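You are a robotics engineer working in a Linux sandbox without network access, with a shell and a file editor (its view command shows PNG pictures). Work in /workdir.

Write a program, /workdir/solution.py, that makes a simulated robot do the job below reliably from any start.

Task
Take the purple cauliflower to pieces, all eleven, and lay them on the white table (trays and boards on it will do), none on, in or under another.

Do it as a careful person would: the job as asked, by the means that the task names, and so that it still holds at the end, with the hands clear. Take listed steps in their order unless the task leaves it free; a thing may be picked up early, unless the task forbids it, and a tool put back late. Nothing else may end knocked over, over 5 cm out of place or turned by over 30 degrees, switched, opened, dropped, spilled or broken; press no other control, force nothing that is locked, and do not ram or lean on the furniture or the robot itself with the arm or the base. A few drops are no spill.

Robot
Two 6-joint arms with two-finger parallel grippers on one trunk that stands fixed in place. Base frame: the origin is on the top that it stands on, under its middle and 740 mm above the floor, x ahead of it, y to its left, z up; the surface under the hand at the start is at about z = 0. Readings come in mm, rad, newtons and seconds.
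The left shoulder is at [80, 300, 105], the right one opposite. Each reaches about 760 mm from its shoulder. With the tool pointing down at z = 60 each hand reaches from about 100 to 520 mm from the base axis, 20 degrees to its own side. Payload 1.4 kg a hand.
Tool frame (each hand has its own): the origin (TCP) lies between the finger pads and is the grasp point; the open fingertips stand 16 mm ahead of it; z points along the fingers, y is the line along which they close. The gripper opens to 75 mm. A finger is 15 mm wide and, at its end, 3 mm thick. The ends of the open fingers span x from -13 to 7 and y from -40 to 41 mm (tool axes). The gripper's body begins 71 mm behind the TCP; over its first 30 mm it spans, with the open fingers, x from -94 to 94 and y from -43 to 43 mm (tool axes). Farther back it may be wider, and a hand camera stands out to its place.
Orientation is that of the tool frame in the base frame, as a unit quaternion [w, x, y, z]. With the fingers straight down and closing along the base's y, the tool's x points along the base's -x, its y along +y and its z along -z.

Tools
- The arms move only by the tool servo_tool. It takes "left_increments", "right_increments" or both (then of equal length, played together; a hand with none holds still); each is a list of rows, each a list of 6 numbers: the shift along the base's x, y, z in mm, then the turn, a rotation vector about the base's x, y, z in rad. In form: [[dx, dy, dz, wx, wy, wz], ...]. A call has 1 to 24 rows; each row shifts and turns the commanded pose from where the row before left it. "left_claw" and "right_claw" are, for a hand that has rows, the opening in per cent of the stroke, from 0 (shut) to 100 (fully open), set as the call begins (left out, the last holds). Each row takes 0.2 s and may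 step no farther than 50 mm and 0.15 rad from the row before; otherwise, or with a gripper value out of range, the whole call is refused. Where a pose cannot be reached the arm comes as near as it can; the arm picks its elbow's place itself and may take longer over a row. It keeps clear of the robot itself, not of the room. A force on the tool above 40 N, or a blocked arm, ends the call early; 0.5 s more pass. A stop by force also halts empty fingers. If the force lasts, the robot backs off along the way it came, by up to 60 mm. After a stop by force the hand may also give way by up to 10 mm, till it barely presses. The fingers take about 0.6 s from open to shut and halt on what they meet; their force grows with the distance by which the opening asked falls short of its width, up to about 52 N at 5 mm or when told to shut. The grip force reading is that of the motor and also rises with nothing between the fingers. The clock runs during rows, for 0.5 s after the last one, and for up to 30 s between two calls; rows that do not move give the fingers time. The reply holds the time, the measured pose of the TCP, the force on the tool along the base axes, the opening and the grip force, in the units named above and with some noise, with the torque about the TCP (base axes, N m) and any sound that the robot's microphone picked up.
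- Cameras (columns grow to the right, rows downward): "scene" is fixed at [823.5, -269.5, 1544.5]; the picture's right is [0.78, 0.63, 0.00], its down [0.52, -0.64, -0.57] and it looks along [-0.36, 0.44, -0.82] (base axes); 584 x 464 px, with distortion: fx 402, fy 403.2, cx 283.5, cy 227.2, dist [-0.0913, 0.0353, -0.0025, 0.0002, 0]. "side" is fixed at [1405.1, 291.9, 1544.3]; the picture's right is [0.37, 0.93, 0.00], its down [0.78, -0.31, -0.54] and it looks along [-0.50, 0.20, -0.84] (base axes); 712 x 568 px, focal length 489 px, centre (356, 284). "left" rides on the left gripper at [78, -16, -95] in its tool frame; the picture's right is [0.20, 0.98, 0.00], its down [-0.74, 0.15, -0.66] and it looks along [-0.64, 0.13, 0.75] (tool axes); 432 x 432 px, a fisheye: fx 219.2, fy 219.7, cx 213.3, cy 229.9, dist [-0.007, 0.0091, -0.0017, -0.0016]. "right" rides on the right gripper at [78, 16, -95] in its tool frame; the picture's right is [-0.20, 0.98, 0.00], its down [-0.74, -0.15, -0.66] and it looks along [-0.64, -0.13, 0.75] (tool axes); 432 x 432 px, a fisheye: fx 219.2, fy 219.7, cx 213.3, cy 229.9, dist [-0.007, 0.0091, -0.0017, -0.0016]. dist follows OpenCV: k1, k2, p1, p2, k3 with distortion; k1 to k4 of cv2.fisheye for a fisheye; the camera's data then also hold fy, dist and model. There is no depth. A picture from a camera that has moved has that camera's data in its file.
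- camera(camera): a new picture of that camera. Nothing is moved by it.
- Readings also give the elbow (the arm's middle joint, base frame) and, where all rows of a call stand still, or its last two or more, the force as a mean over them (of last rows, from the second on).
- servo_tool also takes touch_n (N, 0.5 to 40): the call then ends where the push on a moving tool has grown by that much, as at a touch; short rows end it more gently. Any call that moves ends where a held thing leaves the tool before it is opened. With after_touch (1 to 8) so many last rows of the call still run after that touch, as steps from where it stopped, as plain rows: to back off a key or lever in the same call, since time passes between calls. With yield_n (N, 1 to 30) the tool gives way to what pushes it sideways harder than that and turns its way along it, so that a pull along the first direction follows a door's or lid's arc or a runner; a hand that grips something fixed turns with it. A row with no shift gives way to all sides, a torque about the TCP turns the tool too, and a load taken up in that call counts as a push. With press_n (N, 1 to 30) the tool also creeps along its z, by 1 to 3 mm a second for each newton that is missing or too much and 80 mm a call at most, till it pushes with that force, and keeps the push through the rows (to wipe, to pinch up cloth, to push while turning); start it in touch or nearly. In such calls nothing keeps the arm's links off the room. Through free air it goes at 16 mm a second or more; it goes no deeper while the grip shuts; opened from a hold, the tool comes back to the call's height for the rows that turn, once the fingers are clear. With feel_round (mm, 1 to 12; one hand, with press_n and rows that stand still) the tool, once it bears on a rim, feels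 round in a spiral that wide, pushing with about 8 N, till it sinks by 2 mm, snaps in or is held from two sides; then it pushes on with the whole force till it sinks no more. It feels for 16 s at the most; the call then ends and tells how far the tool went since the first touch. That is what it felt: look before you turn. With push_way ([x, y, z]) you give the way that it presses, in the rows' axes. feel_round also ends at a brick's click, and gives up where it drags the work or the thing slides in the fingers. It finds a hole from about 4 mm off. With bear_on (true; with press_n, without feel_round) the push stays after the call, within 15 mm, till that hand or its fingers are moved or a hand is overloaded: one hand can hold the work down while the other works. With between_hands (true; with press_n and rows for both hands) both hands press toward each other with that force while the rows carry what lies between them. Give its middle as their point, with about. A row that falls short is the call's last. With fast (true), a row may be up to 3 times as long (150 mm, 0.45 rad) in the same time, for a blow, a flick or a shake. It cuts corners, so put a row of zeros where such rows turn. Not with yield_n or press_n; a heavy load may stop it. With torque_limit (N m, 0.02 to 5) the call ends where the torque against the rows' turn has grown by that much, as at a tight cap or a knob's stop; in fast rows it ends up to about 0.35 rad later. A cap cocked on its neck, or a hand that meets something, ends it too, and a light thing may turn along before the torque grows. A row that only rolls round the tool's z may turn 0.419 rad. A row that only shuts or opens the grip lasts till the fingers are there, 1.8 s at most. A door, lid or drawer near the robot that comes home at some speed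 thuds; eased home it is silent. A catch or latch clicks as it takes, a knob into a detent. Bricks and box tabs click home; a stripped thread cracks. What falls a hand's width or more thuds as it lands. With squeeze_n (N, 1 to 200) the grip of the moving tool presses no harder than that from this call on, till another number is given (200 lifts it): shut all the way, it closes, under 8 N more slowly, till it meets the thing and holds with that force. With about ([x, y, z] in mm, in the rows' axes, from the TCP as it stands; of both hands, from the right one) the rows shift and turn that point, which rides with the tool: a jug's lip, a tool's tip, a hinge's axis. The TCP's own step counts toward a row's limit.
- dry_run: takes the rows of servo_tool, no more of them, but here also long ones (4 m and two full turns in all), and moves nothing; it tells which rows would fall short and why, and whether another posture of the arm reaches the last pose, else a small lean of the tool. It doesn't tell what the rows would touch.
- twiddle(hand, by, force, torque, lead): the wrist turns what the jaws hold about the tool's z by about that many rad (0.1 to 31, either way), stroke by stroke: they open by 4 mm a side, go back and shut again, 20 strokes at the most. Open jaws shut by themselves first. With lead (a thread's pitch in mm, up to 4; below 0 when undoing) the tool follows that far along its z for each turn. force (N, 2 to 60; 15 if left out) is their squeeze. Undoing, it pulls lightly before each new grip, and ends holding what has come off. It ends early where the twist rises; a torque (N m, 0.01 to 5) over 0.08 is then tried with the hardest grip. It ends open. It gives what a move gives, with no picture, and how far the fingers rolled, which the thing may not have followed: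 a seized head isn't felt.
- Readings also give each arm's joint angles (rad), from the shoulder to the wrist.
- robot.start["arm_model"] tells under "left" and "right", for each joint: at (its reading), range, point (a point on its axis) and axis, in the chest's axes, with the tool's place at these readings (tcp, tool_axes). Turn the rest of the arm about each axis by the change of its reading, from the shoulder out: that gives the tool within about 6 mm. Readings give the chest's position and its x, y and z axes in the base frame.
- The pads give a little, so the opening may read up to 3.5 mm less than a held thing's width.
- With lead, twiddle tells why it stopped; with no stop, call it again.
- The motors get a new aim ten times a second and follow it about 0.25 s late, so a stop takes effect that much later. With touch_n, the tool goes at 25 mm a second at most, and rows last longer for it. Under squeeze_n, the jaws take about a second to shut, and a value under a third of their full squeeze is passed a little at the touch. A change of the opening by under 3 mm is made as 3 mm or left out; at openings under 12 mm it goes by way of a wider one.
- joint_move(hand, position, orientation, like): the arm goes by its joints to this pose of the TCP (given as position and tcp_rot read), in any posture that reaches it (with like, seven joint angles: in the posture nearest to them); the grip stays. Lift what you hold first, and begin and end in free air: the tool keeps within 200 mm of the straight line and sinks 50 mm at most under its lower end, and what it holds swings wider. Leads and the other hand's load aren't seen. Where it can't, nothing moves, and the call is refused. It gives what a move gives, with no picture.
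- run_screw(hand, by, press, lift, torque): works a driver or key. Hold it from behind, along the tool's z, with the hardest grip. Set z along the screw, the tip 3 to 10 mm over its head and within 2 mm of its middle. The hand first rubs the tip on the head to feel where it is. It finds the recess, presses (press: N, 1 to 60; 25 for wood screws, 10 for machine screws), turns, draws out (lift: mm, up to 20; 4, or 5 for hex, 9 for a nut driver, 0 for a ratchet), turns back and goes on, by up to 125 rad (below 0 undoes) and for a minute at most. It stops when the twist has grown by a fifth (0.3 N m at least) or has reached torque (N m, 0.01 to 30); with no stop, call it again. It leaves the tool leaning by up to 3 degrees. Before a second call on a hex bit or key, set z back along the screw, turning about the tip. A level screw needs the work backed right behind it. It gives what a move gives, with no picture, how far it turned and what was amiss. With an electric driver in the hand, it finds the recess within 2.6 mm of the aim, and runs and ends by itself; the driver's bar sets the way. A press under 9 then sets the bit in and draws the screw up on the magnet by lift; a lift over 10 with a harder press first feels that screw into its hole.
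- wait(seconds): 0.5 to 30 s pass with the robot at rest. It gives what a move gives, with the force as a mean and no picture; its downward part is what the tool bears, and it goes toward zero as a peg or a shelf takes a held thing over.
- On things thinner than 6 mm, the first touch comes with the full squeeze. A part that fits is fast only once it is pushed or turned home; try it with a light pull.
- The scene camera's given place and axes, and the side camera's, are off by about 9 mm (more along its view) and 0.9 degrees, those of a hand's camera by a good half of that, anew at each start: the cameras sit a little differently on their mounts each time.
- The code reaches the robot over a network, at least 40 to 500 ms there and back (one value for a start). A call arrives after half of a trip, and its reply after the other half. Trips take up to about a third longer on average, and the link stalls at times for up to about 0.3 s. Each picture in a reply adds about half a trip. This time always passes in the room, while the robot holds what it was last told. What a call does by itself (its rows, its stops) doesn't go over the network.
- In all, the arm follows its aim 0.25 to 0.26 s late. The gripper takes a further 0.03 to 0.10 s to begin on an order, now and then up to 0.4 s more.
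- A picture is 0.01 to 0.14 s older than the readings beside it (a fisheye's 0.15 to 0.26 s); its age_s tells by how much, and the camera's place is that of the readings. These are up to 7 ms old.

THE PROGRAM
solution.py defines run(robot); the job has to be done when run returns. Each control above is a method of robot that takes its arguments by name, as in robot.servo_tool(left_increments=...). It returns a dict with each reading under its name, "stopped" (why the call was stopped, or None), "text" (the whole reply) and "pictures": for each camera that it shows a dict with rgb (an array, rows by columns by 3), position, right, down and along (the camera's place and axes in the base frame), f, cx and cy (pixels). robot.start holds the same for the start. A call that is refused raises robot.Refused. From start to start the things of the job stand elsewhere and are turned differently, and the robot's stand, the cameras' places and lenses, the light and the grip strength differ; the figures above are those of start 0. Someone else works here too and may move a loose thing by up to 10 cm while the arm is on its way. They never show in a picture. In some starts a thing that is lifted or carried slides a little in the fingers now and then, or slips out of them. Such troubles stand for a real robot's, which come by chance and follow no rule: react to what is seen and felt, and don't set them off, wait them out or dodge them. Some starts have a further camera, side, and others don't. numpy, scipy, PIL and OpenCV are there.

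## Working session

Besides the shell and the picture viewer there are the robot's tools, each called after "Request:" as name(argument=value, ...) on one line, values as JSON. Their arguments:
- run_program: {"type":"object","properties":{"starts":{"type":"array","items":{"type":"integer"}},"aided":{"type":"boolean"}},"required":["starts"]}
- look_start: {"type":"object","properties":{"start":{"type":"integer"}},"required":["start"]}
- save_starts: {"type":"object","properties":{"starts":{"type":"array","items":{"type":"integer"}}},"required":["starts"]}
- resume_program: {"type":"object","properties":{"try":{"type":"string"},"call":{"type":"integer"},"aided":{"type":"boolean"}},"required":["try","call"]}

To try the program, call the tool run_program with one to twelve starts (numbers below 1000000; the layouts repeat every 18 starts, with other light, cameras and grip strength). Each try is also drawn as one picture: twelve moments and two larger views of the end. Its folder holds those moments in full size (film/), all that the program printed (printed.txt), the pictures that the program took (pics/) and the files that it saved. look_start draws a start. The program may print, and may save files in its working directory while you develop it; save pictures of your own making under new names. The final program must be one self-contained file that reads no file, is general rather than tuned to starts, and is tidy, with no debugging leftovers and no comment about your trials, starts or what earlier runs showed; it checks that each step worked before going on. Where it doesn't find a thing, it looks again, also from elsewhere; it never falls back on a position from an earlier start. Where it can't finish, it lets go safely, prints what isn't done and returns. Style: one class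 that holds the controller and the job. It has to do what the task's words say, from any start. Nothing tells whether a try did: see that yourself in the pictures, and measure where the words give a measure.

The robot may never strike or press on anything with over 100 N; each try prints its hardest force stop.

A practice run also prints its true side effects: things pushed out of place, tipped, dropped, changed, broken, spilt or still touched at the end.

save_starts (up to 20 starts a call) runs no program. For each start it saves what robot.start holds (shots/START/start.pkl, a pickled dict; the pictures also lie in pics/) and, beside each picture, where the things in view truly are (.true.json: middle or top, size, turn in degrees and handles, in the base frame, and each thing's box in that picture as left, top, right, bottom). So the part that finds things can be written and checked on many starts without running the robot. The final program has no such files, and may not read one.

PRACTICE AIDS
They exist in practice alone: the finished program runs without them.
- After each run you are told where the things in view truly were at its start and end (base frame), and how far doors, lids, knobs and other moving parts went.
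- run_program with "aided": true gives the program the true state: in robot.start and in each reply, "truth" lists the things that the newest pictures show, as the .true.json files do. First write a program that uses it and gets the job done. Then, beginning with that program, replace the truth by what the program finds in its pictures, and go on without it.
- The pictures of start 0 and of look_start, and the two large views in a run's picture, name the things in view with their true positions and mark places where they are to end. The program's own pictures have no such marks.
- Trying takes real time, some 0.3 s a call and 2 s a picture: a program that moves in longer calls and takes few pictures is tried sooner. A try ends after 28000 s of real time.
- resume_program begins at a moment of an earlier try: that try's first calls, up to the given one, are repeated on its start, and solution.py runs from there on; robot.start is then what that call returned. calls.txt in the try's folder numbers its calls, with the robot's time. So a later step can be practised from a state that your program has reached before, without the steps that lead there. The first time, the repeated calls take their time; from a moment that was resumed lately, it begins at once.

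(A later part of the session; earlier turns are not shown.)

Request:
run_program(starts=[18,19,20,21,22,23,24,25,26,27,28,29])

```text
start 18: the program ran to its end; ended at 596 s after 335 calls; force stops 0; side effects: cf core is still touched; floret p5 is still touched; picture: runs/126_start18/film.png
truly, at the start (base frame, mm): white table top [468.0, -45.0, 0.0], turned 0.0 degrees; purple cauliflower middle [436.0, 103.0, 31.0], turned 4.0 degrees; purple floret middle [498.0, 108.0, 30.0], turned 4.0 degrees; purple floret middle [487.0, 105.0, 55.0], turned 4.0 degrees; purple floret middle [488.0, 82.0, 33.0], turned 4.0 degrees; purple floret middle [461.0, 104.0, 71.0], turned 4.0 degrees; purple floret middle [467.0, 81.0, 56.0], turned 4.0 degrees; purple floret middle [464.0, 65.0, 32.0], turned 4.0 degrees; purple floret middle [435.0, 95.0, 67.0], turned 4.0 degrees; purple floret middle [438.0, 69.0, 38.0], turned 4.0 degrees; purple floret middle [417.0, 98.0, 55.0], turned 4.0 degrees; purple floret middle [419.0, 80.0, 35.0], turned 4.0 degrees; yellow parts board middle [458.0, 87.0, 6.0], turned -176.0 degrees
truly, at the end (base frame, mm): white table top [468.0, -45.0, 0.0], turned 0.0 degrees; purple cauliflower middle [350.0, 47.0, 357.0], turned -164.0 degrees; purple floret middle [292.0, 30.0, 342.0], turned -164.0 degrees; purple floret middle [557.0, 288.0, 14.0], turned 141.0 degrees; purple floret middle [298.0, 57.0, 339.0], turned -164.0 degrees; purple floret middle [424.0, 230.0, 13.0], turned -93.0 degrees; purple floret middle [312.0, 70.0, 364.0], turned -164.0 degrees; purple floret middle [320.0, 77.0, 338.0], turned -164.0 degrees; purple floret middle [341.0, 253.0, 26.0], turned -115.0 degrees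; purple floret middle [343.0, 81.0, 350.0], turned -164.0 degrees; purple floret middle [287.0, 125.0, 21.0], turned -137.0 degrees; purple floret middle [241.0, 27.0, 8.0], turned -51.0 degrees; yellow parts board middle [458.0, 87.0, 6.0], turned -176.0 degrees
truly, parts that move: window handle turns from 0 (shut) to 90 (open) degrees: 0 at the start, 0 to 0 on the way, 0 at the end

start 19: the program ran to its end; ended at 438 s after 263 calls; force stops 0; side effects: cf core is still touched; picture: runs/126_start19/film.png
truly, at the start (base frame, mm): white table top [345.0, -31.0, 0.0], turned 90.0 degrees; purple cauliflower middle [187.0, -32.0, 31.0], turned 87.0 degrees; purple floret middle [191.0, 30.0, 30.0], turned 87.0 degrees; purple floret middle [191.0, 19.0, 55.0], turned 87.0 degrees; purple floret middle [214.0, 17.0, 33.0], turned 87.0 degrees; purple floret middle [189.0, -7.0, 71.0], turned 87.0 degrees; purple floret middle [213.0, -5.0, 56.0], turned 87.0 degrees; purple floret middle [228.0, -10.0, 32.0], turned 87.0 degrees; purple floret middle [194.0, -34.0, 67.0], turned 87.0 degrees; purple floret middle [221.0, -35.0, 38.0], turned 87.0 degrees; purple floret middle [189.0, -52.0, 55.0], turned 87.0 degrees; purple floret middle [208.0, -52.0, 35.0], turned 87.0 degrees; crank knob middle [305.0, -250.0, -222.0], turned 90.0 degrees; crank nut middle [400.0, -265.0, -234.0], turned 90.0 degrees; yellow parts board middle [206.0, -12.0, 6.0], turned -93.0 degrees; grinding ring middle [310.0, 195.0, -231.0], turned -90.0 degrees
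truly, at the end (base frame, mm): white table top [345.0, -31.0, 0.0], turned 90.0 degrees; purple cauliflower middle [383.0, -20.0, 272.0], turned 4.0 degrees; purple floret middle [413.0, -19.0, 325.0], turned 4.0 degrees; purple floret middle [548.0, -227.0, 14.0], turned -176.0 degrees; purple floret middle [408.0, -44.0, 316.0], turned 4.0 degrees; purple floret middle [281.0, 167.0, 14.0], turned 145.0 degrees; purple floret middle [378.0, -47.0, 307.0], turned 4.0 degrees; purple floret middle [398.0, -59.0, 292.0], turned 4.0 degrees; purple floret middle [433.0, -251.0, 26.0], turned 71.0 degrees; purple floret middle [381.0, -55.0, 273.0], turned 4.0 degrees; purple floret middle [354.0, -27.0, 265.0], turned 4.0 degrees; purple floret middle [374.0, -44.0, 255.0], turned 4.0 degrees; yellow parts board middle [206.0, -12.0, 6.0], turned -93.0 degrees

start 20: the program ran to its end; ended at 423 s after 179 calls; force stops 0; side effects: floret p7 is still touched; picture: runs/126_start20/film.png
truly, at the start (base frame, mm): white table top [345.0, -31.0, 0.0], turned 90.0 degrees; purple cauliflower middle [202.0, -36.0, 31.0], turned 114.0 degrees; purple floret middle [183.0, 11.0, 55.0], turned 114.0 degrees; purple floret middle [193.0, -13.0, 71.0], turned 114.0 degrees; purple floret middle [213.0, 0.0, 56.0], turned 114.0 degrees; purple floret middle [228.0, 3.0, 32.0], turned 114.0 degrees; purple floret middle [210.0, -35.0, 67.0], turned 114.0 degrees; purple floret middle [234.0, -23.0, 38.0], turned 114.0 degrees; purple floret middle [213.0, -52.0, 55.0], turned 114.0 degrees; purple floret middle [231.0, -44.0, 35.0], turned 114.0 degrees; yellow parts board middle [210.0, -9.0, 6.0], turned -66.0 degrees
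truly, at the end (base frame, mm): white table top [345.0, -31.0, 0.0], turned 90.0 degrees; purple cauliflower middle [424.0, 39.0, 205.0], turned -1.0 degrees; purple floret middle [480.0, 38.0, 231.0], turned -1.0 degrees; purple floret middle [459.0, 31.0, 248.0], turned -1.0 degrees; purple floret middle [470.0, 14.0, 224.0], turned -1.0 degrees; purple floret middle [225.0, -65.0, 26.0], turned -98.0 degrees; purple floret middle [441.0, 9.0, 234.0], turned -1.0 degrees; purple floret middle [449.0, 0.0, 208.0], turned -1.0 degrees; purple floret middle [407.0, 23.0, 234.0], turned -1.0 degrees; purple floret middle [423.0, 4.0, 203.0], turned -1.0 degrees; purple floret middle [397.0, 30.0, 216.0], turned -1.0 degrees; purple floret middle [407.0, 16.0, 195.0], turned -1.0 degrees; yellow parts board middle [210.0, -9.0, 6.0], turned -66.0 degrees

start 21: the program ran to its end; ended at 462 s after 249 calls; force stops 0; side effects: cf core is still touched; picture: runs/126_start21/film.png
truly, at the start (base frame, mm): white table top [345.0, 69.0, 0.0], turned 90.0 degrees; purple cauliflower middle [195.0, 64.0, 31.0], turned 93.0 degrees; purple floret middle [192.0, 126.0, 30.0], turned 93.0 degrees; purple floret middle [194.0, 115.0, 55.0], turned 93.0 degrees; purple floret middle [217.0, 115.0, 33.0], turned 93.0 degrees; purple floret middle [194.0, 89.0, 71.0], turned 93.0 degrees; purple floret middle [218.0, 93.0, 56.0], turned 93.0 degrees; purple floret middle [233.0, 90.0, 32.0], turned 93.0 degrees; purple floret middle [203.0, 62.0, 67.0], turned 93.0 degrees; purple floret middle [229.0, 64.0, 38.0], turned 93.0 degrees; purple floret middle [199.0, 44.0, 55.0], turned 93.0 degrees; purple floret middle [218.0, 46.0, 35.0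], turned 93.0 degrees; six-sided shaft middle [400.0, 305.0, -174.0], turned -90.0 degrees; yellow parts board middle [212.0, 85.0, 6.0], turned -87.0 degrees; grinding ring middle [310.0, 295.0, -231.0], turned -90.0 degrees; feed paddle middle [310.0, 215.0, -231.0], turned -90.0 degrees
truly, at the end (base frame, mm): white table top [345.0, 69.0, 0.0], turned 90.0 degrees; purple cauliflower middle [312.0, 44.0, 249.0], turned 4.0 degrees; purple floret middle [373.0, 49.0, 237.0], turned 4.0 degrees; purple floret middle [371.0, -239.0, 14.0], turned -166.0 degrees; purple floret middle [360.0, 27.0, 228.0], turned 4.0 degrees; purple floret middle [152.0, 23.0, 32.0], turned 85.0 degrees; purple floret middle [343.0, 12.0, 249.0], turned 4.0 degrees; purple floret middle [334.0, 14.0, 222.0], turned 4.0 degrees; purple floret middle [491.0, -253.0, 20.0], turned -80.0 degrees; purple floret middle [310.0, 13.0, 235.0], turned 4.0 degrees; purple floret middle [296.0, 27.0, 269.0], turned 4.0 degrees; purple floret middle [292.0, 23.0, 242.0], turned 4.0 degrees; yellow parts board middle [212.0, 85.0, 6.0], turned -87.0 degrees

start 22: the program ran to its end; ended at 902 s after 457 calls; force stops 0; side effects: floret p2 broken; floret p10 broken; cf core is still touched; picture: runs/126_start22/film.png
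truly, at the start (base frame, mm): white table top [345.0, -31.0, 0.0], turned 90.0 degrees; purple cauliflower middle [179.0, -9.0, 31.0], turned 85.0 degrees; purple floret middle [181.0, 16.0, 71.0], turned 85.0 degrees; purple floret middle [186.0, -12.0, 67.0], turned 85.0 degrees; purple floret middle [213.0, -13.0, 38.0], turned 85.0 degrees; purple floret middle [180.0, -29.0, 55.0], turned 85.0 degrees; purple floret middle [199.0, -30.0, 35.0], turned 85.0 degrees; yellow parts board middle [198.0, 10.0, 6.0], turned -95.0 degrees
truly, at the end (base frame, mm): white table top [345.0, -31.0, 0.0], turned 90.0 degrees; purple cauliflower middle [328.0, -17.0, 272.0], turned 23.0 degrees; purple floret middle [366.0, -3.0, 319.0], turned 23.0 degrees; purple floret middle [547.0, -253.0, 14.0], turned 175.0 degrees; purple floret middle [349.0, -24.0, 323.0], turned 23.0 degrees; purple floret middle [121.0, -60.0, 24.0], turned 53.0 degrees; purple floret middle [319.0, -17.0, 316.0], turned 23.0 degrees; purple floret middle [330.0, -43.0, 311.0], turned 23.0 degrees; purple floret middle [430.0, -254.0, 20.0], turned -80.0 degrees; purple floret middle [312.0, -42.0, 291.0], turned 23.0 degrees; purple floret middle [306.0, -228.0, 14.0], turned 148.0 degrees; purple floret middle [487.0, -172.0, 7.0], turned 47.0 degrees; yellow parts board middle [198.0, 10.0, 6.0], turned -95.0 degrees
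truly, parts that move: window handle turns from 0 (shut) to 90 (open) degrees: 0 at the start, 0 to 0 on the way, 0 at the end

start 23: the program ran to its end; ended at 195 s after 103 calls; force stops 0; side effects: floret p7 is still touched; picture: runs/126_start23/film.png
truly, at the start (base frame, mm): white table top [345.0, -131.0, 0.0], turned 90.0 degrees; purple cauliflower middle [193.0, -142.0, 31.0], turned 93.0 degrees; purple floret middle [189.0, -81.0, 30.0], turned 93.0 degrees; purple floret middle [192.0, -92.0, 55.0], turned 93.0 degrees; purple floret middle [215.0, -91.0, 33.0], turned 93.0 degrees; purple floret middle [192.0, -118.0, 71.0], turned 93.0 degrees; purple floret middle [216.0, -113.0, 56.0], turned 93.0 degrees; purple floret middle [231.0, -116.0, 32.0], turned 93.0 degrees; purple floret middle [200.0, -144.0, 67.0], turned 93.0 degrees; purple floret middle [227.0, -142.0, 38.0], turned 93.0 degrees; purple floret middle [197.0, -162.0, 55.0], turned 93.0 degrees; purple floret middle [216.0, -161.0, 35.0], turned 93.0 degrees; yellow parts board middle [210.0, -121.0, 6.0], turned -87.0 degrees
truly, at the end (base frame, mm): white table top [345.0, -131.0, 0.0], turned 90.0 degrees; purple cauliflower middle [456.0, 38.0, 239.0], turned -23.0 degrees; purple floret middle [487.0, 25.0, 291.0], turned -23.0 degrees; purple floret middle [460.0, 26.0, 294.0], turned -23.0 degrees; purple floret middle [476.0, 4.0, 278.0], turned -23.0 degrees; purple floret middle [510.0, 250.0, 27.0], turned 169.0 degrees; purple floret middle [446.0, 9.0, 271.0], turned -23.0 degrees; purple floret middle [423.0, 32.0, 253.0], turned -23.0 degrees; purple floret middle [446.0, 5.0, 235.0], turned -23.0 degrees; purple floret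 middle [426.0, 39.0, 233.0], turned -23.0 degrees; purple floret middle [441.0, 20.0, 220.0], turned -23.0 degrees; yellow parts board middle [210.0, -121.0, 6.0], turned -87.0 degrees

start 24: the program ran to its end; ended at 389 s after 168 calls; force stops 0; side effects: cf core is still touched; floret p2 is still touched; picture: runs/126_start24/film.png
truly, at the start (base frame, mm): white table top [345.0, -31.0, 0.0], turned 90.0 degrees; purple cauliflower middle [203.0, 1.0, 31.0], turned 100.0 degrees; purple floret middle [195.0, 51.0, 55.0], turned 100.0 degrees; purple floret middle [218.0, 54.0, 33.0], turned 100.0 degrees; purple floret middle [199.0, 25.0, 71.0], turned 100.0 degrees; purple floret middle [222.0, 33.0, 56.0], turned 100.0 degrees; purple floret middle [237.0, 32.0, 32.0], turned 100.0 degrees; purple floret middle [210.0, 0.0, 67.0], turned 100.0 degrees; purple floret middle [237.0, 6.0, 38.0], turned 100.0 degrees; purple floret middle [209.0, -18.0, 55.0], turned 100.0 degrees; purple floret middle [228.0, -14.0, 35.0], turned 100.0 degrees; yellow parts board middle [217.0, 24.0, 6.0], turned -80.0 degrees
truly, at the end (base frame, mm): white table top [345.0, -31.0, 0.0], turned 90.0 degrees; purple cauliflower middle [376.0, 88.0, 135.0], turned -58.0 degrees; purple floret middle [401.0, 51.0, 178.0], turned -58.0 degrees; purple floret middle [374.0, 52.0, 179.0], turned -58.0 degrees; purple floret middle [391.0, 38.0, 156.0], turned -58.0 degrees; purple floret middle [358.0, 133.0, 27.0], turned 146.0 degrees; purple floret middle [362.0, 48.0, 149.0], turned -58.0 degrees; purple floret middle [380.0, 42.0, 129.0], turned -58.0 degrees; purple floret middle [342.0, 78.0, 142.0], turned -58.0 degrees;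 purple floret middle [366.0, 61.0, 116.0], turned -58.0 degrees; purple floret middle [347.0, 94.0, 128.0], turned -58.0 degrees; purple floret middle [364.0, 82.0, 109.0], turned -58.0 degrees; yellow parts board middle [217.0, 24.0, 6.0], turned -80.0 degrees

start 25: the program ran to its end; ended at 667 s after 380 calls; force stops 0; side effects: none; picture: runs/126_start25/film.png
truly, at the start (base frame, mm): white table top [345.0, 19.0, 0.0], turned 90.0 degrees; purple cauliflower middle [177.0, 43.0, 31.0], turned 83.0 degrees; purple floret middle [185.0, 105.0, 30.0], turned 83.0 degrees; purple floret middle [185.0, 94.0, 55.0], turned 83.0 degrees; purple floret middle [208.0, 90.0, 33.0], turned 83.0 degrees; purple floret middle [181.0, 68.0, 71.0], turned 83.0 degrees; purple floret middle [205.0, 69.0, 56.0], turned 83.0 degrees; purple floret middle [220.0, 63.0, 32.0], turned 83.0 degrees; purple floret middle [185.0, 40.0, 67.0], turned 83.0 degrees; purple floret middle [211.0, 38.0, 38.0], turned 83.0 degrees; purple floret middle [178.0, 23.0, 55.0], turned 83.0 degrees; purple floret middle [197.0, 21.0, 35.0], turned 83.0 degrees; yellow parts board middle [198.0, 62.0, 6.0], turned -97.0 degrees
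truly, at the end (base frame, mm): white table top [345.0, 19.0, 0.0], turned 90.0 degrees; purple cauliflower middle [493.0, 211.0, 9.0], turned -20.0 degrees; purple floret middle [342.0, -64.0, 19.0], turned -132.0 degrees; purple floret middle [384.0, 36.0, 14.0], turned 70.0 degrees; purple floret middle [508.0, -92.0, 15.0], turned -137.0 degrees; purple floret middle [349.0, 195.0, 14.0], turned 163.0 degrees; purple floret middle [428.0, -159.0, 17.0], turned 177.0 degrees; purple floret middle [434.0, -240.0, 26.0], turned 78.0 degrees; purple floret middle [281.0, -165.0, 24.0], turned 33.0 degrees; purple floret middle [541.0, -219.0, 14.0], turned 151.0 degrees; purple floret middle [328.0, -260.0, 8.0], turned 20.0 degrees; yellow parts board middle [198.0, 62.0, 6.0], turned -97.0 degrees
truly, parts that move: window handle turns from 0 (shut) to 90 (open) degrees: 0 at the start, 0 to 0 on the way, 0 at the end

start 26: the program ran to its end; ended at 976 s after 573 calls; force stops 0; side effects: none; picture: runs/126_start26/film.png
truly, at the start (base frame, mm): white table top [345.0, -131.0, 0.0], turned 90.0 degrees; purple cauliflower middle [199.0, -155.0, 31.0], turned 91.0 degrees; purple floret middle [198.0, -93.0, 30.0], turned 91.0 degrees; purple floret middle [199.0, -104.0, 55.0], turned 91.0 degrees; purple floret middle [222.0, -104.0, 33.0], turned 91.0 degrees; purple floret middle [199.0, -130.0, 71.0], turned 91.0 degrees; purple floret middle [223.0, -126.0, 56.0], turned 91.0 degrees; purple floret middle [238.0, -129.0, 32.0], turned 91.0 degrees; purple floret middle [207.0, -157.0, 67.0], turned 91.0 degrees; purple floret middle [233.0, -155.0, 38.0], turned 91.0 degrees; purple floret middle [203.0, -174.0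, 55.0], turned 91.0 degrees; purple floret middle [222.0, -174.0, 35.0], turned 91.0 degrees; yellow parts board middle [217.0, -134.0, 6.0], turned -89.0 degrees; crank knob middle [305.0, -350.0, -222.0], turned 90.0 degrees; green hopper middle [395.0, -240.0, -220.0], turned -90.0 degrees; crank nut middle [400.0, -365.0, -234.0], turned 90.0 degrees
truly, at the end (base frame, mm): white table top [345.0, -131.0, 0.0], turned 90.0 degrees; purple cauliflower middle [209.0, 270.0, 19.0], turned -42.0 degrees; purple floret middle [254.0, 227.0, 19.0], turned -42.0 degrees; purple floret middle [366.0, -202.0, 14.0], turned 100.0 degrees; purple floret middle [247.0, 238.0, 44.0], turned -42.0 degrees; purple floret middle [514.0, 276.0, 13.0], turned -85.0 degrees; purple floret middle [286.0, 275.0, 16.0], turned -149.0 degrees; purple floret middle [228.0, 254.0, 59.0], turned -42.0 degrees; purple floret middle [480.0, -289.0, 14.0], turned 118.0 degrees; purple floret middle [454.0, 174.0, 13.0], turned -85.0 degrees; purple floret middle [564.0, -229.0, 14.0], turned 141.0 degrees; purple floret middle [404.0, 253.0, 20.0], turned 178.0 degrees; yellow parts board middle [217.0, -134.0, 6.0], turned -89.0 degrees; bearing wheel middle [220.0, 95.0, -233.0], turned -90.0 degrees; grinding ring middle [310.0, 95.0, -231.0], turned -90.0 degrees

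start 27: the program ran to its end; ended at 720 s after 370 calls; force stops 0; side effects: floret p5 is still touched; picture: runs/126_start27/film.png
truly, at the start (base frame, mm): white table top [345.0, -31.0, 0.0], turned 90.0 degrees; purple cauliflower middle [183.0, -66.0, 31.0], turned 92.0 degrees; purple floret middle [181.0, -4.0, 30.0], turned 92.0 degrees; purple floret middle [183.0, -15.0, 55.0], turned 92.0 degrees; purple floret middle [183.0, -41.0, 71.0], turned 92.0 degrees; purple floret middle [191.0, -68.0, 67.0], turned 92.0 degrees; purple floret middle [187.0, -86.0, 55.0], turned 92.0 degrees; yellow parts board middle [200.0, -45.0, 6.0], turned -88.0 degrees; crank knob middle [305.0, -250.0, -222.0], turned 90.0 degrees; grinding ring middle [310.0, 195.0, -231.0], turned -90.0 degrees; green hopper middle [395.0, -140.0, -220.0], turned -90.0 degrees; feed paddle middle [310.0, 115.0, -231.0], turned -90.0 degrees; bearing wheel middle [220.0, 195.0, -233.0], turned -90.0 degrees; blue parts board middle [305.0, -165.0, -244.0], turned -90.0 degrees; blue parts board middle [305.0, 115.0, -231.0], turned -90.0 degrees; hopper lid middle [305.0, -85.0, -229.0], turned -90.0 degrees
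truly, at the end (base frame, mm): white table top [345.0, -31.0, 0.0], turned 90.0 degrees; purple cauliflower middle [287.0, 28.0, 31.0], turned -147.0 degrees; purple floret middle [235.0, -6.0, 30.0], turned -147.0 degrees; purple floret middle [522.0, -222.0, 14.0], turned -180.0 degrees; purple floret middle [232.0, 22.0, 33.0], turned -147.0 degrees; purple floret middle [156.0, -118.0, 32.0], turned 99.0 degrees; purple floret middle [272.0, -14.0, 286.0], turned -17.0 degrees; purple floret middle [245.0, 48.0, 32.0], turned -147.0 degrees; purple floret middle [417.0, -246.0, 20.0], turned -75.0 degrees; purple floret middle [571.0, -134.0, 24.0], turned 15.0 degrees; purple floret middle [285.0, -205.0, 14.0], turned 152.0 degrees; purple floret middle [454.0, -162.0, 8.0], turned 27.0 degrees; yellow parts board middle [200.0, -45.0, 6.0], turned -88.0 degrees

start 28: the program ran to its end; ended at 962 s after 461 calls; force stops 0; side effects: cf core is still touched; picture: runs/126_start28/film.png
truly, at the start (base frame, mm): white table top [345.0, -31.0, 0.0], turned 90.0 degrees; purple cauliflower middle [195.0, -7.0, 31.0], turned 92.0 degrees; purple floret middle [193.0, 54.0, 30.0], turned 92.0 degrees; purple floret middle [195.0, 43.0, 55.0], turned 92.0 degrees; purple floret middle [217.0, 43.0, 33.0], turned 92.0 degrees; purple floret middle [195.0, 17.0, 71.0], turned 92.0 degrees; purple floret middle [218.0, 22.0, 56.0], turned 92.0 degrees; purple floret middle [234.0, 18.0, 32.0], turned 92.0 degrees; purple floret middle [202.0, -9.0, 67.0], turned 92.0 degrees; purple floret middle [229.0, -7.0, 38.0], turned 92.0 degrees; purple floret middle [199.0, -27.0, 55.0], turned 92.0 degrees; purple floret middle [218.0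, -26.0, 35.0], turned 92.0 degrees; yellow parts board middle [212.0, 14.0, 6.0], turned -88.0 degrees
truly, at the end (base frame, mm): white table top [345.0, -31.0, 0.0], turned 90.0 degrees; purple cauliflower middle [531.0, -31.0, 258.0], turned -158.0 degrees; purple floret middle [492.0, -48.0, 303.0], turned -158.0 degrees; purple floret middle [376.0, -220.0, 14.0], turned 107.0 degrees; purple floret middle [481.0, -44.0, 278.0], turned -158.0 degrees; purple floret middle [272.0, 197.0, 14.0], turned 155.0 degrees; purple floret middle [262.0, -249.0, 16.0], turned -179.0 degrees; purple floret middle [465.0, -24.0, 27.0], turned 38.0 degrees; purple floret middle [470.0, -245.0, 26.0], turned 76.0 degrees; purple floret middle [295.0, -158.0, 24.0], turned 24.0 degrees; purple floret middle [538.0, -149.0, 14.0], turned 153.0 degrees; purple floret middle [423.0, -155.0, 8.0], turned 41.0 degrees; yellow parts board middle [212.0, 14.0, 6.0], turned -88.0 degrees

start 29: the program ran to its end; ended at 361 s after 164 calls; force stops 0; side effects: floret p7 is still touched; picture: runs/126_start29/film.png
truly, at the start (base frame, mm): white table top [345.0, 19.0, 0.0], turned 90.0 degrees; purple cauliflower middle [183.0, 55.0, 31.0], turned 78.0 degrees; purple floret middle [197.0, 115.0, 30.0], turned 78.0 degrees; purple floret middle [196.0, 104.0, 55.0], turned 78.0 degrees; purple floret middle [189.0, 79.0, 71.0], turned 78.0 degrees; purple floret middle [190.0, 51.0, 67.0], turned 78.0 degrees; purple floret middle [182.0, 35.0, 55.0], turned 78.0 degrees; yellow parts board middle [206.0, 71.0, 6.0], turned -102.0 degrees; grinding ring middle [310.0, 245.0, -231.0], turned -90.0 degrees; crank knob middle [305.0, -200.0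, -222.0], turned 90.0 degrees; thumb nut middle [400.0, 160.0, -234.0], turned 90.0 degrees; feed paddle middle [310.0, 165.0, -231.0], turned -90.0 degrees; blue parts board middle [305.0, 165.0, -231.0], turned -90.0 degrees; bearing wheel middle [220.0, 245.0, -233.0], turned -90.0 degrees; green hopper middle [395.0, -90.0, -220.0], turned -90.0 degrees; grinding cone middle [220.0, 165.0, -232.0], turned -90.0 degrees
truly, at the end (base frame, mm): white table top [345.0, 19.0, 0.0], turned 90.0 degrees; purple cauliflower middle [444.0, 52.0, 111.0], turned -72.0 degrees; purple floret middle [463.0, -1.0, 137.0], turned -72.0 degrees; purple floret middle [441.0, 10.0, 148.0], turned -72.0 degrees; purple floret middle [441.0, -3.0, 120.0], turned -72.0 degrees; purple floret middle [299.0, 203.0, 20.0], turned 162.0 degrees; purple floret middle [419.0, 18.0, 126.0], turned -72.0 degrees; purple floret middle [425.0, 12.0, 99.0], turned -72.0 degrees; purple floret middle [413.0, 54.0, 131.0], turned -72.0 degrees; purple floret middle [417.0, 37.0, 96.0], turned -72.0 degrees; purple floret middle [420.0, 70.0, 117.0], turned -72.0 degrees; purple floret middle [422.0, 58.0, 92.0], turned -72.0 degrees; yellow parts board middle [205.0, 71.0, 6.0], turned -102.0 degrees; thumb nut middle [400.0, 160.0, -234.0], turned 90.0 degrees; nut mill body middle [545.0, 25.0, -189.0], turned -90.0 degrees; feed paddle middle [310.0, 165.0, -231.0], turned -90.0 degrees
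```

```bash
cd /workdir; for d in runs/126_*; do echo $d $(stat -c %y $d/printed.txt | cut -c12-19) $(grep -c Trouble $d/printed.txt) $(grep END $d/printed.txt) $(head -1 $d/printed.txt); done
```

```text
runs/126_start18 16:01:44 6 END @335 t596 cpu45 ACEFHK key d6440
runs/126_start19 15:57:44 9 END @263 t438 cpu44 ACEFHIJK key d6696
runs/126_start20 15:55:05 7 END @179 t423 cpu65 BCEFGHIJK key d6819
runs/126_start21 15:58:48 8 END @249 t461 cpu49 ACEFHIJK key d5126
runs/126_start22 16:08:21 8 END @457 t901 cpu74 ACEFK key d8455
runs/126_start23 15:50:02 7 END @103 t195 cpu19 ABCEFGHIJK key d5693
runs/126_start24 15:56:01 8 END @168 t388 cpu52 ABCEFHIJK key d6189
runs/126_start25 16:02:43 2 END @380 t666 cpu45 K key d5602
runs/126_start26 16:08:47 7 END @573 t976 cpu79 ACK key d6144
runs/126_start27 16:05:01 7 END @370 t720 cpu63 ACEFK key d9359
runs/126_start28 16:08:30 8 END @461 t962 cpu62 ACK key d4897
runs/126_start29 15:55:36 8 END @164 t360 cpu62 ABCEFGHIJK key d7966
```

```bash
cd /workdir; for n in 18 19 20 21 22 23; do echo "== $n"; grep -v '^$' runs/126_start$n/printed.txt | cut -c1-520 | sed 's/ | /|/g'; done
```

```text
== 18
key d6440
@0 t0 ABCDEFGHIJK: new 486,80|id l 486,80,30 True 0.69 434,123,12 yaw4 up 0.00,0.00,1.00|cal 1,0,0,0,0,0 0,0,1,3,2,-1 mount 2:1,-3,1 1:6,-1,-3|
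@8 t21 ABCDEFGHIJK: TURN|D l z 0.60,0.23,-0.77 s-1 cost11.8|touch 27,-39,77/24,-3,85 g34|see l 0.76 0,13,0 12° |yaw-103|
@28 t57 ABCDEFGHIJK: TURN|D r z -0.52,0.14,-0.84 s1 cost82.4|touch 25,-33,70/22,0,77 g31|see r 0.81 -13,0,3 1° |yaw-146|
@45 t89 ABCDEFGHIJK: D l z -0.34,0.17,-0.92 s-1 cost3.2|touch 24,-35,72/21,-1,79 g32|w10 26,-31,68 g32|w12 27,-29,64 g33|w12 28,-27,61 g33|w13 28,-26,59 g33|<pop>|w14 29,-22,54 g32|see l 0.59 -2,1,-31 3° |lay 432,232|
@77 t160 ABCEFGHIJK: G l z 0.20,0.61,-0.77 s1 cost1.8|touch -17,-11,69/8,-11,75 g23|g20|see l 0.15 0,0,0 0° BAD|
@94 t186 ABCEFGHIJK: stage5.7 243,29,230 up0.9|K r z -0.25,-0.97,0.00 s-1 |touch 19,-20,-2/19,-19,39 g38|g37|hold ok 0.52 -1,2,0 0,1,0° g36.7|<pop>|pull True F21 (18:18) g20,37|lay 316,246|
@123 t243 ABCEFHIJK: stage6.6 246,12,128 up0.2|B l z -0.68,0.42,-0.61 s-1 |see l 0.65 -1,28,1 9° |touch 71,-9,37/48,-11,62 g31|g27|hold ok 0.56 0,2,-1 -1,2,0° g36.7|STOP row 4 (left hand): arm was blocked|<pop>|pull True F21 (18:15) g26,37|lay 558,255|
@156 t296 ACEFHIJK: stage9.4 483,-38,143 up0.2|I l z 0.38,0.44,-0.81 s1 |see l 0.37 0,0,0 0° BAD|touch -32,-20,20/-1,-20,33 g31|g30|hold ok 0.87 -1,2,0 1,2,-1° g36.7|STOP row 4 (left hand): held thing left tool|pull True F24 (21:14) g0,37|Trouble: the floret slipped out of the fingers
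@190 t363 ACEFHIJK: stage10.4 423,-46,160 up0.3|I l z 0.38,0.44,-0.81 s1 |touch -34,-16,19/-2,-16,34 g32|g24|hold ok 0.86 -2,2,0 2,2,-1° g36.7|<pop>|pull True F27 (24:17) g22,37|new 363,240|lay 278,131|
@226 t421 ACEFHJK: stage12.4 496,-65,292 up-0.3|J l z 0.70,0.59,-0.39 s1 |touch -23,-45,-3/-17,-28,33 g37|g32|hold ok 0.79 -3,1,1 3,2,-2° g36.7|STOP row 4 (right hand): arm was blocked|pull False F0 (21:17) g32,37|Trouble: the floret does not come off
@256 t468 ACEFHJK: stage17.4 421,12,298 up-0.5|J l z 0.55,0.72,-0.42 s1 |touch -23,-43,-4/-17,-26,32 g37|g33|hold ok 0.76 -3,1,1 3,2,-2° g36.7|STOP row 4 (right hand): arm was blocked|pull False F0 (21:17) g33,37|Trouble: the floret does not come off
@288 t519 ACEFHJK: stage30.2 423,37,160 up-0.1|J l z 0.83,0.45,-0.34 s1 |touch -18,-43,2/-12,-28,35 g34|g30|hold ok 0.76 -3,1,1 4,2,-2° g36.7|<pop>|pull True F24 (21:16) g30,37|lay 244,25|
@322 t572 ACEFHK: stage10.1 325,7,310 up0.8|H l z -0.20,0.96,-0.20 s1 |Trouble: a pose is out of reach
@327 t585 ACEFHK: stage11.1 285,-9,363 up0.9|H l z 0.00,0.98,-0.22 s1 |Trouble: a pose is out of reach
@331 t591 ACEFHK: stage12.6 350,16,354 up0.9|H l z -0.20,0.96,-0.20 s1 |Trouble: a pose is out of reach
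@335 t596 ACEFHK: 
END @335 t596 cpu45 ACEFHK
== 19
key d6696
@0 t0 ABCDEFGHIJK: new 204,-41|id l 204,-41,30 True 0.60 163,-27,11 yaw91 up -0.01,0.01,1.00|cal 1,1,0,2,2,-2 2,0,0,1,2,-1 mount 3:3,5,-5 2:0,-1,2|
@8 t23 ABCDEFGHIJK: D l z -0.34,0.17,-0.92 s1 cost0.5|touch 25,-35,71/22,-1,78 g32|w10 26,-27,65 g32|w12 29,-16,59 g33|<pop>|w12 32,-5,55 g32|see l 0.46 -9,8,-35 2° |lay 280,156|
@38 t80 ABCEFGHIJK: G r z 0.24,0.25,-0.94 s-1 cost0.0|touch -13,-15,66/14,-15,73 g25|g23|see r 0.57 4,-2,-3 4° |
@62 t115 ABCEFGHIJK: stage7.6 470,62,235 up0.3|K l z 0.25,-0.97,0.00 s1 |touch 17,-18,-1/17,-18,39 g37|g37|hold ok 0.61 -1,-2,-2 -1,0,0° g36.7|<pop>|pull True F21 (18:16) g22,37|lay 447,-252|
@97 t184 ABCEFHIJK: stage6.9 400,75,106 up0.3|B r z -0.72,0.23,-0.66 s-1 |touch 69,-14,42/46,-16,67 g30|g27|hold ok 0.69 -2,-2,-1 1,-1,0° g36.7|<pop>|pull True F24 (21:15) g26,36|lay 555,-229|
@133 t245 ACEFHIJK: stage12.1 294,43,235 up0.8|I r z 0.44,0.05,-0.90 s1 |see r 0.00 0,0,0 0° BAD|Trouble: the head is not where it was
@145 t268 ACEFHIJK: stage13.2 282,53,240 up0.7|I r z 0.44,0.05,-0.90 s1 |see r 0.00 0,0,0 0° BAD|Trouble: the head is not where it was
@155 t281 ACEFHIJK: stage14.2 303,87,250 up0.8|I r z 0.44,0.05,-0.90 s1 |see r 0.00 0,0,0 0° BAD|Trouble: the head is not where it was
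@166 t297 ACEFHIJK: stage13.6 241,65,226 up0.7|I r z 0.42,0.25,-0.87 s1 |see r 0.00 0,0,0 0° BAD|Trouble: the head is not where it was
@176 t312 ACEFHIJK: stage14.4 191,21,185 up0.4|I r z 0.38,0.44,-0.81 s1 |see r 0.73 23,19,-11 4° |Trouble: a pose is out of reach
Trouble: no free way
@203 t348 ACEFHIJK: stage13.3 406,41,259 up0.5|I r z 0.44,0.05,-0.90 s1 |Trouble: no free way
@215 t375 ACEFHIJK: see l 0.56 -6,5,3 6° |stage17.6 409,18,258 up0.6|I r z 0.44,0.05,-0.90 s1 |see r 0.74 27,-16,-44 2° |Trouble: the head is not as it was
@226 t390 ACEFHIJK: see l 0.58 9,-5,-3 1° |stage14.6 409,22,266 up0.5|I r z 0.44,0.05,-0.90 s1 |Trouble: the fingers met nothing
@263 t438 ACEFHIJK: 
END @263 t438 cpu44 ACEFHIJK
== 20
key d6819
@0 t0 ABCDEFGHIJK: new 193,5|id l 193,5,30 True 0.76 194,-30,13 yaw114 up 0.01,0.01,1.00|see r 0.32 22,16,2 6° |cal 3,0,-1,-2,2,0 -1,1,0,4,2,1 mount 2:2,-4,5 1:-3,5,2|
@8 t21 ABCDEFGHIJK: D l z -0.34,0.17,-0.92 s1 cost0.5|touch 24,-35,70/21,-1,78 g32|<pop>|w10 22,-31,63 g34|w12 20,-22,54 g34|w12 19,-12,51 g34|w13 7,-6,49 g36|w14 -3,1,47 g35|w16 -10,8,41 g31|w18 -27,8,41 g32|w20 -44,12,40 g30|Trouble: the topmost floret does not come loose
@47 t106 ABCDEFGHIJK: new 234,-61|id l 234,-61,30 True 0.63 199,-86,13 yaw95 up 0.00,0.01,1.00|
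@52 t114 ABCDEFGHIJK: D l z -0.34,0.17,-0.92 s1 cost1.9|touch 22,-36,71/19,-3,78 g31|w10 15,-32,66 g31|w12 4,-28,64 g31|w12 -7,-24,62 g31|w13 -19,-19,59 g31|w14 -22,-7,51 g31|w16 -34,0,42 g31|w18 -61,0,39 g30|Trouble: a pose is out of reach
@87 t188 ABCDEFGHIJK: new 308,-119 222,-105|id l 308,-119,30 True 0.62 260,-146,10 yaw90 up 0.12,0.06,0.99|
@91 t196 ABCDEFGHIJK: TURN|D l z -0.68,0.10,-0.73 s1 cost0.5|CENSUS ABCEFGHIJK|Trouble: the head is not as it was
@97 t216 ABCEFGHIJK: new 308,-128 214,-100|id l 308,-128,30 True 0.59 266,-152,6 yaw90 up 0.15,0.04,0.99|
@102 t226 ABCEFGHIJK: G r z 0.25,0.05,-0.97 s-1 cost0.5|see r 0.26 0,0,0 0° BAD|Trouble: the head is not where it was
@108 t251 ABCEFGHIJK: new 311,-135 217,-108|id l 311,-135,30 True 0.59 268,-157,8 yaw90 up 0.12,0.03,0.99|
@112 t259 ABCEFGHIJK: G r z 0.25,0.05,-0.97 s-1 cost0.6|see r 0.26 0,0,0 0° BAD|Trouble: the head is not where it was
@118 t284 ABCEFGHIJK: new 318,-145 223,-117|id l 318,-145,30 True 0.56 273,-168,11 yaw91 up 0.12,0.03,0.99|
@122 t291 ABCEFGHIJK: G r z 0.25,0.05,-0.97 s-1 cost0.7|see r 0.26 12,18,-16 3° |CENSUS BCEFGHIJK|see r 0.37 0,0,0 0° BAD|touch -11,-16,73/8,-16,78 g17|Trouble: the grip is too shallow
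@145 t347 BCEFGHIJK: new 360,-163 242,-129|id l 360,-163,30 True 0.56 292,-158,11 yaw73 up 0.08,0.07,0.99|
@149 t354 BCEFGHIJK: G r z 0.25,0.05,-0.97 s-1 cost1.4|see r 0.62 -4,31,-10 3° |touch -14,-18,69/13,-18,77 g26|g24|see r 0.56 5,-3,1 5° |
@171 t396 BCEFGHIJK: stage8.8 403,69,236 up0.5|K l z 0.25,-0.97,0.00 s1 |see l 0.30 0,0,0 0° BAD|Trouble: the head is not where it was
@179 t423 BCEFGHIJK: 
END @179 t423 cpu65 BCEFGHIJK
== 21
key d5126
@0 t0 ABCDEFGHIJK: new 209,63|id l 209,63,30 True 0.68 163,66,11 yaw91 up -0.01,0.00,1.00|cal -1,1,0,3,2,1 0,1,0,3,1,1 mount 3:4,3,-1 2:-4,1,1|
@8 t23 ABCDEFGHIJK: D l z -0.34,0.17,-0.92 s1 cost0.5|touch 22,-36,70/19,-2,77 g32|<pop>|w10 21,-34,65 g34|w12 20,-28,57 g34|w12 16,-21,52 g34|w13 5,-13,49 g36|w14 1,-5,45 g36|w16 -11,-7,42 g30|w18 -27,-12,42 g31|w20 -46,-17,41 g31|Trouble: the topmost floret does not come loose
@47 t99 ABCDEFGHIJK: new 228,18 136,32|id l 228,18,30 True 0.58 174,6,12 yaw72 up 0.00,0.01,1.00|
@51 t106 ABCDEFGHIJK: D l z -0.34,0.17,-0.92 s1 cost1.1|CENSUS ABCEFGHIJK|Trouble: the head is not as it was
@57 t122 ABCEFGHIJK: new 232,18 137,31|id l 232,18,30 True 0.69 175,6,10 yaw72 up -0.02,-0.02,1.00|
@61 t128 ABCEFGHIJK: G r z 0.24,0.25,-0.94 s-1 cost0.0|touch -12,-10,66/13,-10,72 g23|g21|see r 0.61 5,1,-5 5° |
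@85 t171 ABCEFGHIJK: stage7.6 438,94,238 up0.4|K l z 0.25,-0.97,0.00 s1 |touch 17,-20,-1/16,-20,40 g38|g37|hold ok 0.58 -1,-2,-1 -1,0,0° g36.9|STOP row 4 (right hand): held thing left tool|pull True F18 (14:14) g1,36|Trouble: the floret slipped out of the fingers
@114 t228 ABCEFGHIJK: see l 0.41 0,0,0 0° BAD|stage7.8 435,1,262 up0.5|G r z 0.25,0.05,-0.97 s1 |touch -13,-20,63/12,-20,70 g23|g21|hold ok 0.69 -1,-2,-2 -1,-5,-1° g36.5|<pop>|pull True F24 (21:18) g21,36|lay 471,-256|
@149 t285 ABCEFHIJK: see l 0.49 -8,3,2 1° |stage7.3 349,85,133 up0.4|B r z -0.73,0.03,-0.68 s-1 |touch 68,-24,44/45,-26,69 g31|<pop>|g27|see l 0.50 12,-4,1 3° |hold ok 0.50 3,1,-3 1,-8,-1° g36.1|pull True F8 (0:4) g27,36|lay 361,-256|
@181 t339 ACEFHIJK: see l 0.44 -9,-1,0 8° |stage11.8 265,63,218 up0.7|I r z 0.44,0.05,-0.90 s1 |see r 0.38 0,0,0 0° BAD|see r 0.39 0,0,0 0° BAD|touch -33,-26,16/4,-25,34 g38|g35|hold NO 0.76 -5,-2,-5 -3,-21,-4° g36.1|see l 0.43 -1,4,6 8° |see l 0.72 -1,-10,-10 16° |see l 0.79 3,-3,-4 7° |hold NO 0.79 2,-2,-6 5,4,-2° g39.1|STOP row 4 (right hand): held thing left tool|pull True F21 (18:14) g0,36|Trouble: the floret slipped out of the fingers
@228 t414 ACEFHIJK: stage13.4 403,72,247 up0.5|I r z 0.44,0.05,-0.90 s1 |see r 0.31 0,0,0 0° BAD|Trouble: the head is not where it was
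@237 t441 ACEFHIJK: see l 0.59 -8,5,2 3° |stage13.3 254,72,230 up0.7|I r z 0.42,0.25,-0.87 s1 |Trouble: a pose is out of reach
@242 t452 ACEFHIJK: see l 0.58 6,-4,-2 6° |stage14.1 189,22,183 up0.4|I r z 0.42,0.25,-0.87 s1 |Trouble: a pose is out of reach
@245 t456 ACEFHIJK: stage14.0 296,72,251 up0.7|I r z 0.44,0.05,-0.90 s1 |Trouble: a pose is out of reach
@249 t461 ACEFHIJK: 
END @249 t461 cpu49 ACEFHIJK
== 22
key d8455
@0 t0 ABCDEFGHIJK: new 206,7|id l 206,7,30 True 0.69 157,-7,12 yaw84 up 0.00,-0.00,1.00|cal 0,0,0,0,-1,0 1,0,0,0,1,0 mount 2:-2,-3,-1 2:-2,0,1|
@8 t24 ABCDEFGHIJK: D l z -0.34,0.17,-0.92 s1 cost0.5|touch 23,-35,70/20,-1,77 g32|<pop>|w10 21,-30,62 g33|w12 14,-24,56 g33|w12 10,-14,46 g32|w13 -3,-9,43 g32|w14 -18,-7,42 g32|w16 -35,-9,42 g30|w18 -55,-9,42 g33|w20 -74,-7,43 g32|Trouble: the topmost floret does not come loose
@47 t108 ABCDEFGHIJK: new 204,-104|id l 204,-104,30 True 0.62 150,-97,9 yaw57 up -0.01,0.01,1.00|
@51 t115 ABCDEFGHIJK: D r z 0.05,0.22,-0.97 s-1 cost3.7|touch 25,-33,72/22,-4,79 g26|w10 21,-26,71 g23|w12 21,-25,70 g24|w12 20,-25,69 g24|w13 20,-24,68 g23|w14 20,-24,67 g23|w16 18,-16,65 g20|w18 17,-11,62 g20|w20 8,2,59 g18|Trouble: the topmost floret does not come loose
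@89 t215 ABCDEFGHIJK: new 199,-86 142,-54|id l 199,-86,30 True 0.56 151,-103,10 yaw75 up -0.01,-0.02,1.00|
@93 t222 ABCDEFGHIJK: D l z -0.34,0.17,-0.92 s1 cost1.8|CENSUS ABCEFGHIJK|Trouble: the head is not as it was
@99 t243 ABCEFGHIJK: new 198,-86 140,-54|id l 198,-86,30 True 0.61 153,-106,7 yaw76 up -0.01,-0.03,1.00|
@103 t250 ABCEFGHIJK: G r z 0.24,0.25,-0.94 s-1 cost0.4|touch -17,-10,68/9,-10,74 g23|g21|see r 0.57 0,1,-1 4° |
@125 t294 ABCEFGHIJK: stage7.7 438,84,237 up0.4|K l z 0.25,-0.97,0.00 s1 |touch 16,-20,-1/17,-20,39 g38|g37|hold ok 0.64 0,-2,-1 -1,-1,1° g36.6|STOP row 4 (right hand): held thing left tool|pull True F21 (18:18) g4,37|Trouble: the floret slipped out of the fingers
@155 t357 ABCEFGHIJK: stage7.6 325,84,249 up0.7|G r z 0.24,0.25,-0.94 s1 |touch -19,-18,70/5,-18,76 g21|g19|hold ok 0.71 -1,-1,-2 -1,-3,0° g36.4|<pop>|pull True F27 (24:18) g19,36|lay 439,-258|
@192 t424 ABCEFHIJK: stage6.8 405,50,132 up0.3|B r z -0.72,0.23,-0.66 s-1 |touch 71,-7,43/48,-9,68 g31|g27|hold ok 0.77 -1,-1,-1 -3,-4,-1° g36.3|STOP row 4 (left hand): arm was blocked|pull False F0 (39:34) g24,36|Trouble: the floret does not come off
@228 t487 ABCEFHIJK: stage8.1 460,61,131 up0.2|B r z -0.72,0.23,-0.66 s-1 |touch 65,-13,37/46,-14,59 g26|g25|hold ok 0.74 -2,0,-1 -6,-8,-3° g36.0|<pop>|pull True F24 (21:17) g24,36|lay 555,-259|
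@263 t546 ACEFHIJK: stage11.8 409,31,215 up0.5|I r z 0.44,0.05,-0.90 s1 |touch -32,-22,22/-3,-22,36 g29|g25|hold ok 0.71 -2,0,-2 -5,-7,-6° g35.8|<pop>|pull True F24 (21:18) g22,36|lay 332,-253|
@299 t613 ACEFHJK: stage7.3 323,-11,164 up0.1|J r z 0.55,0.72,-0.42 s1 |touch -22,-43,-3/-17,-28,30 g33|g32|hold ok 0.46 -1,1,-1 -9,-8,-4° g35.8|STOP row 4 (right hand): arm was blocked|pull False F0 (33:25) g34,35|Trouble: the floret does not come off
@331 t672 ACEFHJK: stage11.2 271,-30,194 up0.2|J r z 0.55,0.72,-0.42 s1 |touch -24,-42,-3/-18,-28,28 g31|g31|hold NO 0.48 -4,2,-1 -15,-8,2° g35.4|see l 0.51 -8,5,2 2° |hold NO 0.51 -4,2,4 -2,-1,2° g36.6|see l 0.44 5,-3,-2 1° |<pop>|pull True F36 (33:26) g30,34|lay 496,-168|
@386 t758 ACEFHK: see l 0.54 5,-17,-5 10° |stage8.5 391,52,291 up0.7|H r z 0.57,0.80,-0.20 s-1 |see r 0.36 0,0,0 0° BAD|touch -13,-53,0/-13,-44,44 g42|g37|hold NO 0.48 -2,-1,-16 10,6,0° g34.1|see l 0.38 0,0,0 0° BAD|see l 0.35 0,0,0 0° BAD|see l 0.39 0,0,0 0° BAD|hold NO 0.39 10,0,-11 0,-2,2° g35.5|see l 0.40 0,0,0 0° BAD|see l 0.33 0,0,0 0° BAD|STOP row 9 (right hand): held thing left tool|pull True F8 (36:0) g10,33|new 286,-217|lay 332,-141|
@437 t842 ACEFK: see l 0.40 0,0,0 0° BAD|stage7.6 356,33,242 up0.6|E r z -0.25,0.58,-0.77 s1 |see r 0.36 0,0,0 0° BAD|Trouble: the head is not where it was
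@447 t873 ACEFK: see l 0.50 13,-7,2 8° |stage8.3 353,-2,247 up0.7|E r z -0.25,0.58,-0.77 s1 |see r 0.22 0,0,0 0° BAD|Trouble: the head is not where it was
@457 t901 ACEFK: 
END @457 t901 cpu74 ACEFK
== 23
key d5693
@0 t0 ABCDEFGHIJK: new 204,-168|id l 204,-168,30 True 0.72 155,-146,11 yaw94 up -0.01,-0.00,1.00|cal 0,0,1,3,0,-1 2,-1,-1,4,2,-1 mount 3:-3,1,0 2:0,2,0|
@8 t22 ABCDEFGHIJK: TURN|D l z -0.34,0.17,-0.92 s1 cost0.4|touch 22,-34,77/19,-3,84 g29|see l 0.66 -11,13,2 6° |yaw107|
@29 t59 ABCDEFGHIJK: D l z -0.34,0.17,-0.92 s1 cost2.5|touch 20,-35,71/17,0,79 g33|w10 18,-27,62 g35|<pop>|w12 7,-17,58 g34|see l 0.45 -9,12,-41 6° |lay 473,259|
@57 t107 ABCEFGHIJK: G r z 0.25,0.05,-0.97 s-1 cost0.8|touch -14,-13,68/11,-13,75 g23|g21|see r 0.47 3,-2,-1 4° |
@78 t138 ABCEFGHIJK: stage7.7 404,38,250 up0.5|K l z 0.25,-0.97,0.00 s1 |see l 0.72 -9,-35,-5 21° |Trouble: the head is not as it was
@85 t164 ABCEFGHIJK: stage8.2 494,86,237 up0.3|K l z 0.25,-0.97,0.00 s1 |Trouble: a pose is out of reach
@88 t171 ABCEFGHIJK: stage7.4 503,67,234 up0.3|K l z 0.25,-0.97,0.00 s1 |Trouble: a pose is out of reach
@91 t176 ABCEFGHIJK: stage8.7 459,82,227 up0.3|K l z 0.25,-0.97,0.00 s1 |Trouble: a pose is out of reach
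@94 t181 ABCEFGHIJK: stage8.7 509,36,254 up0.3|K l z 0.25,-0.97,0.00 s1 |Trouble: a pose is out of reach
@97 t186 ABCEFGHIJK: stage10.9 502,58,241 up0.4|K l z 0.25,-0.97,0.00 s1 |Trouble: a pose is out of reach
@100 t190 ABCEFGHIJK: stage11.0 470,73,250 up0.3|K l z 0.25,-0.97,0.00 s1 |Trouble: a pose is out of reach
@103 t195 ABCEFGHIJK: 
END @103 t195 cpu19 ABCEFGHIJK
```

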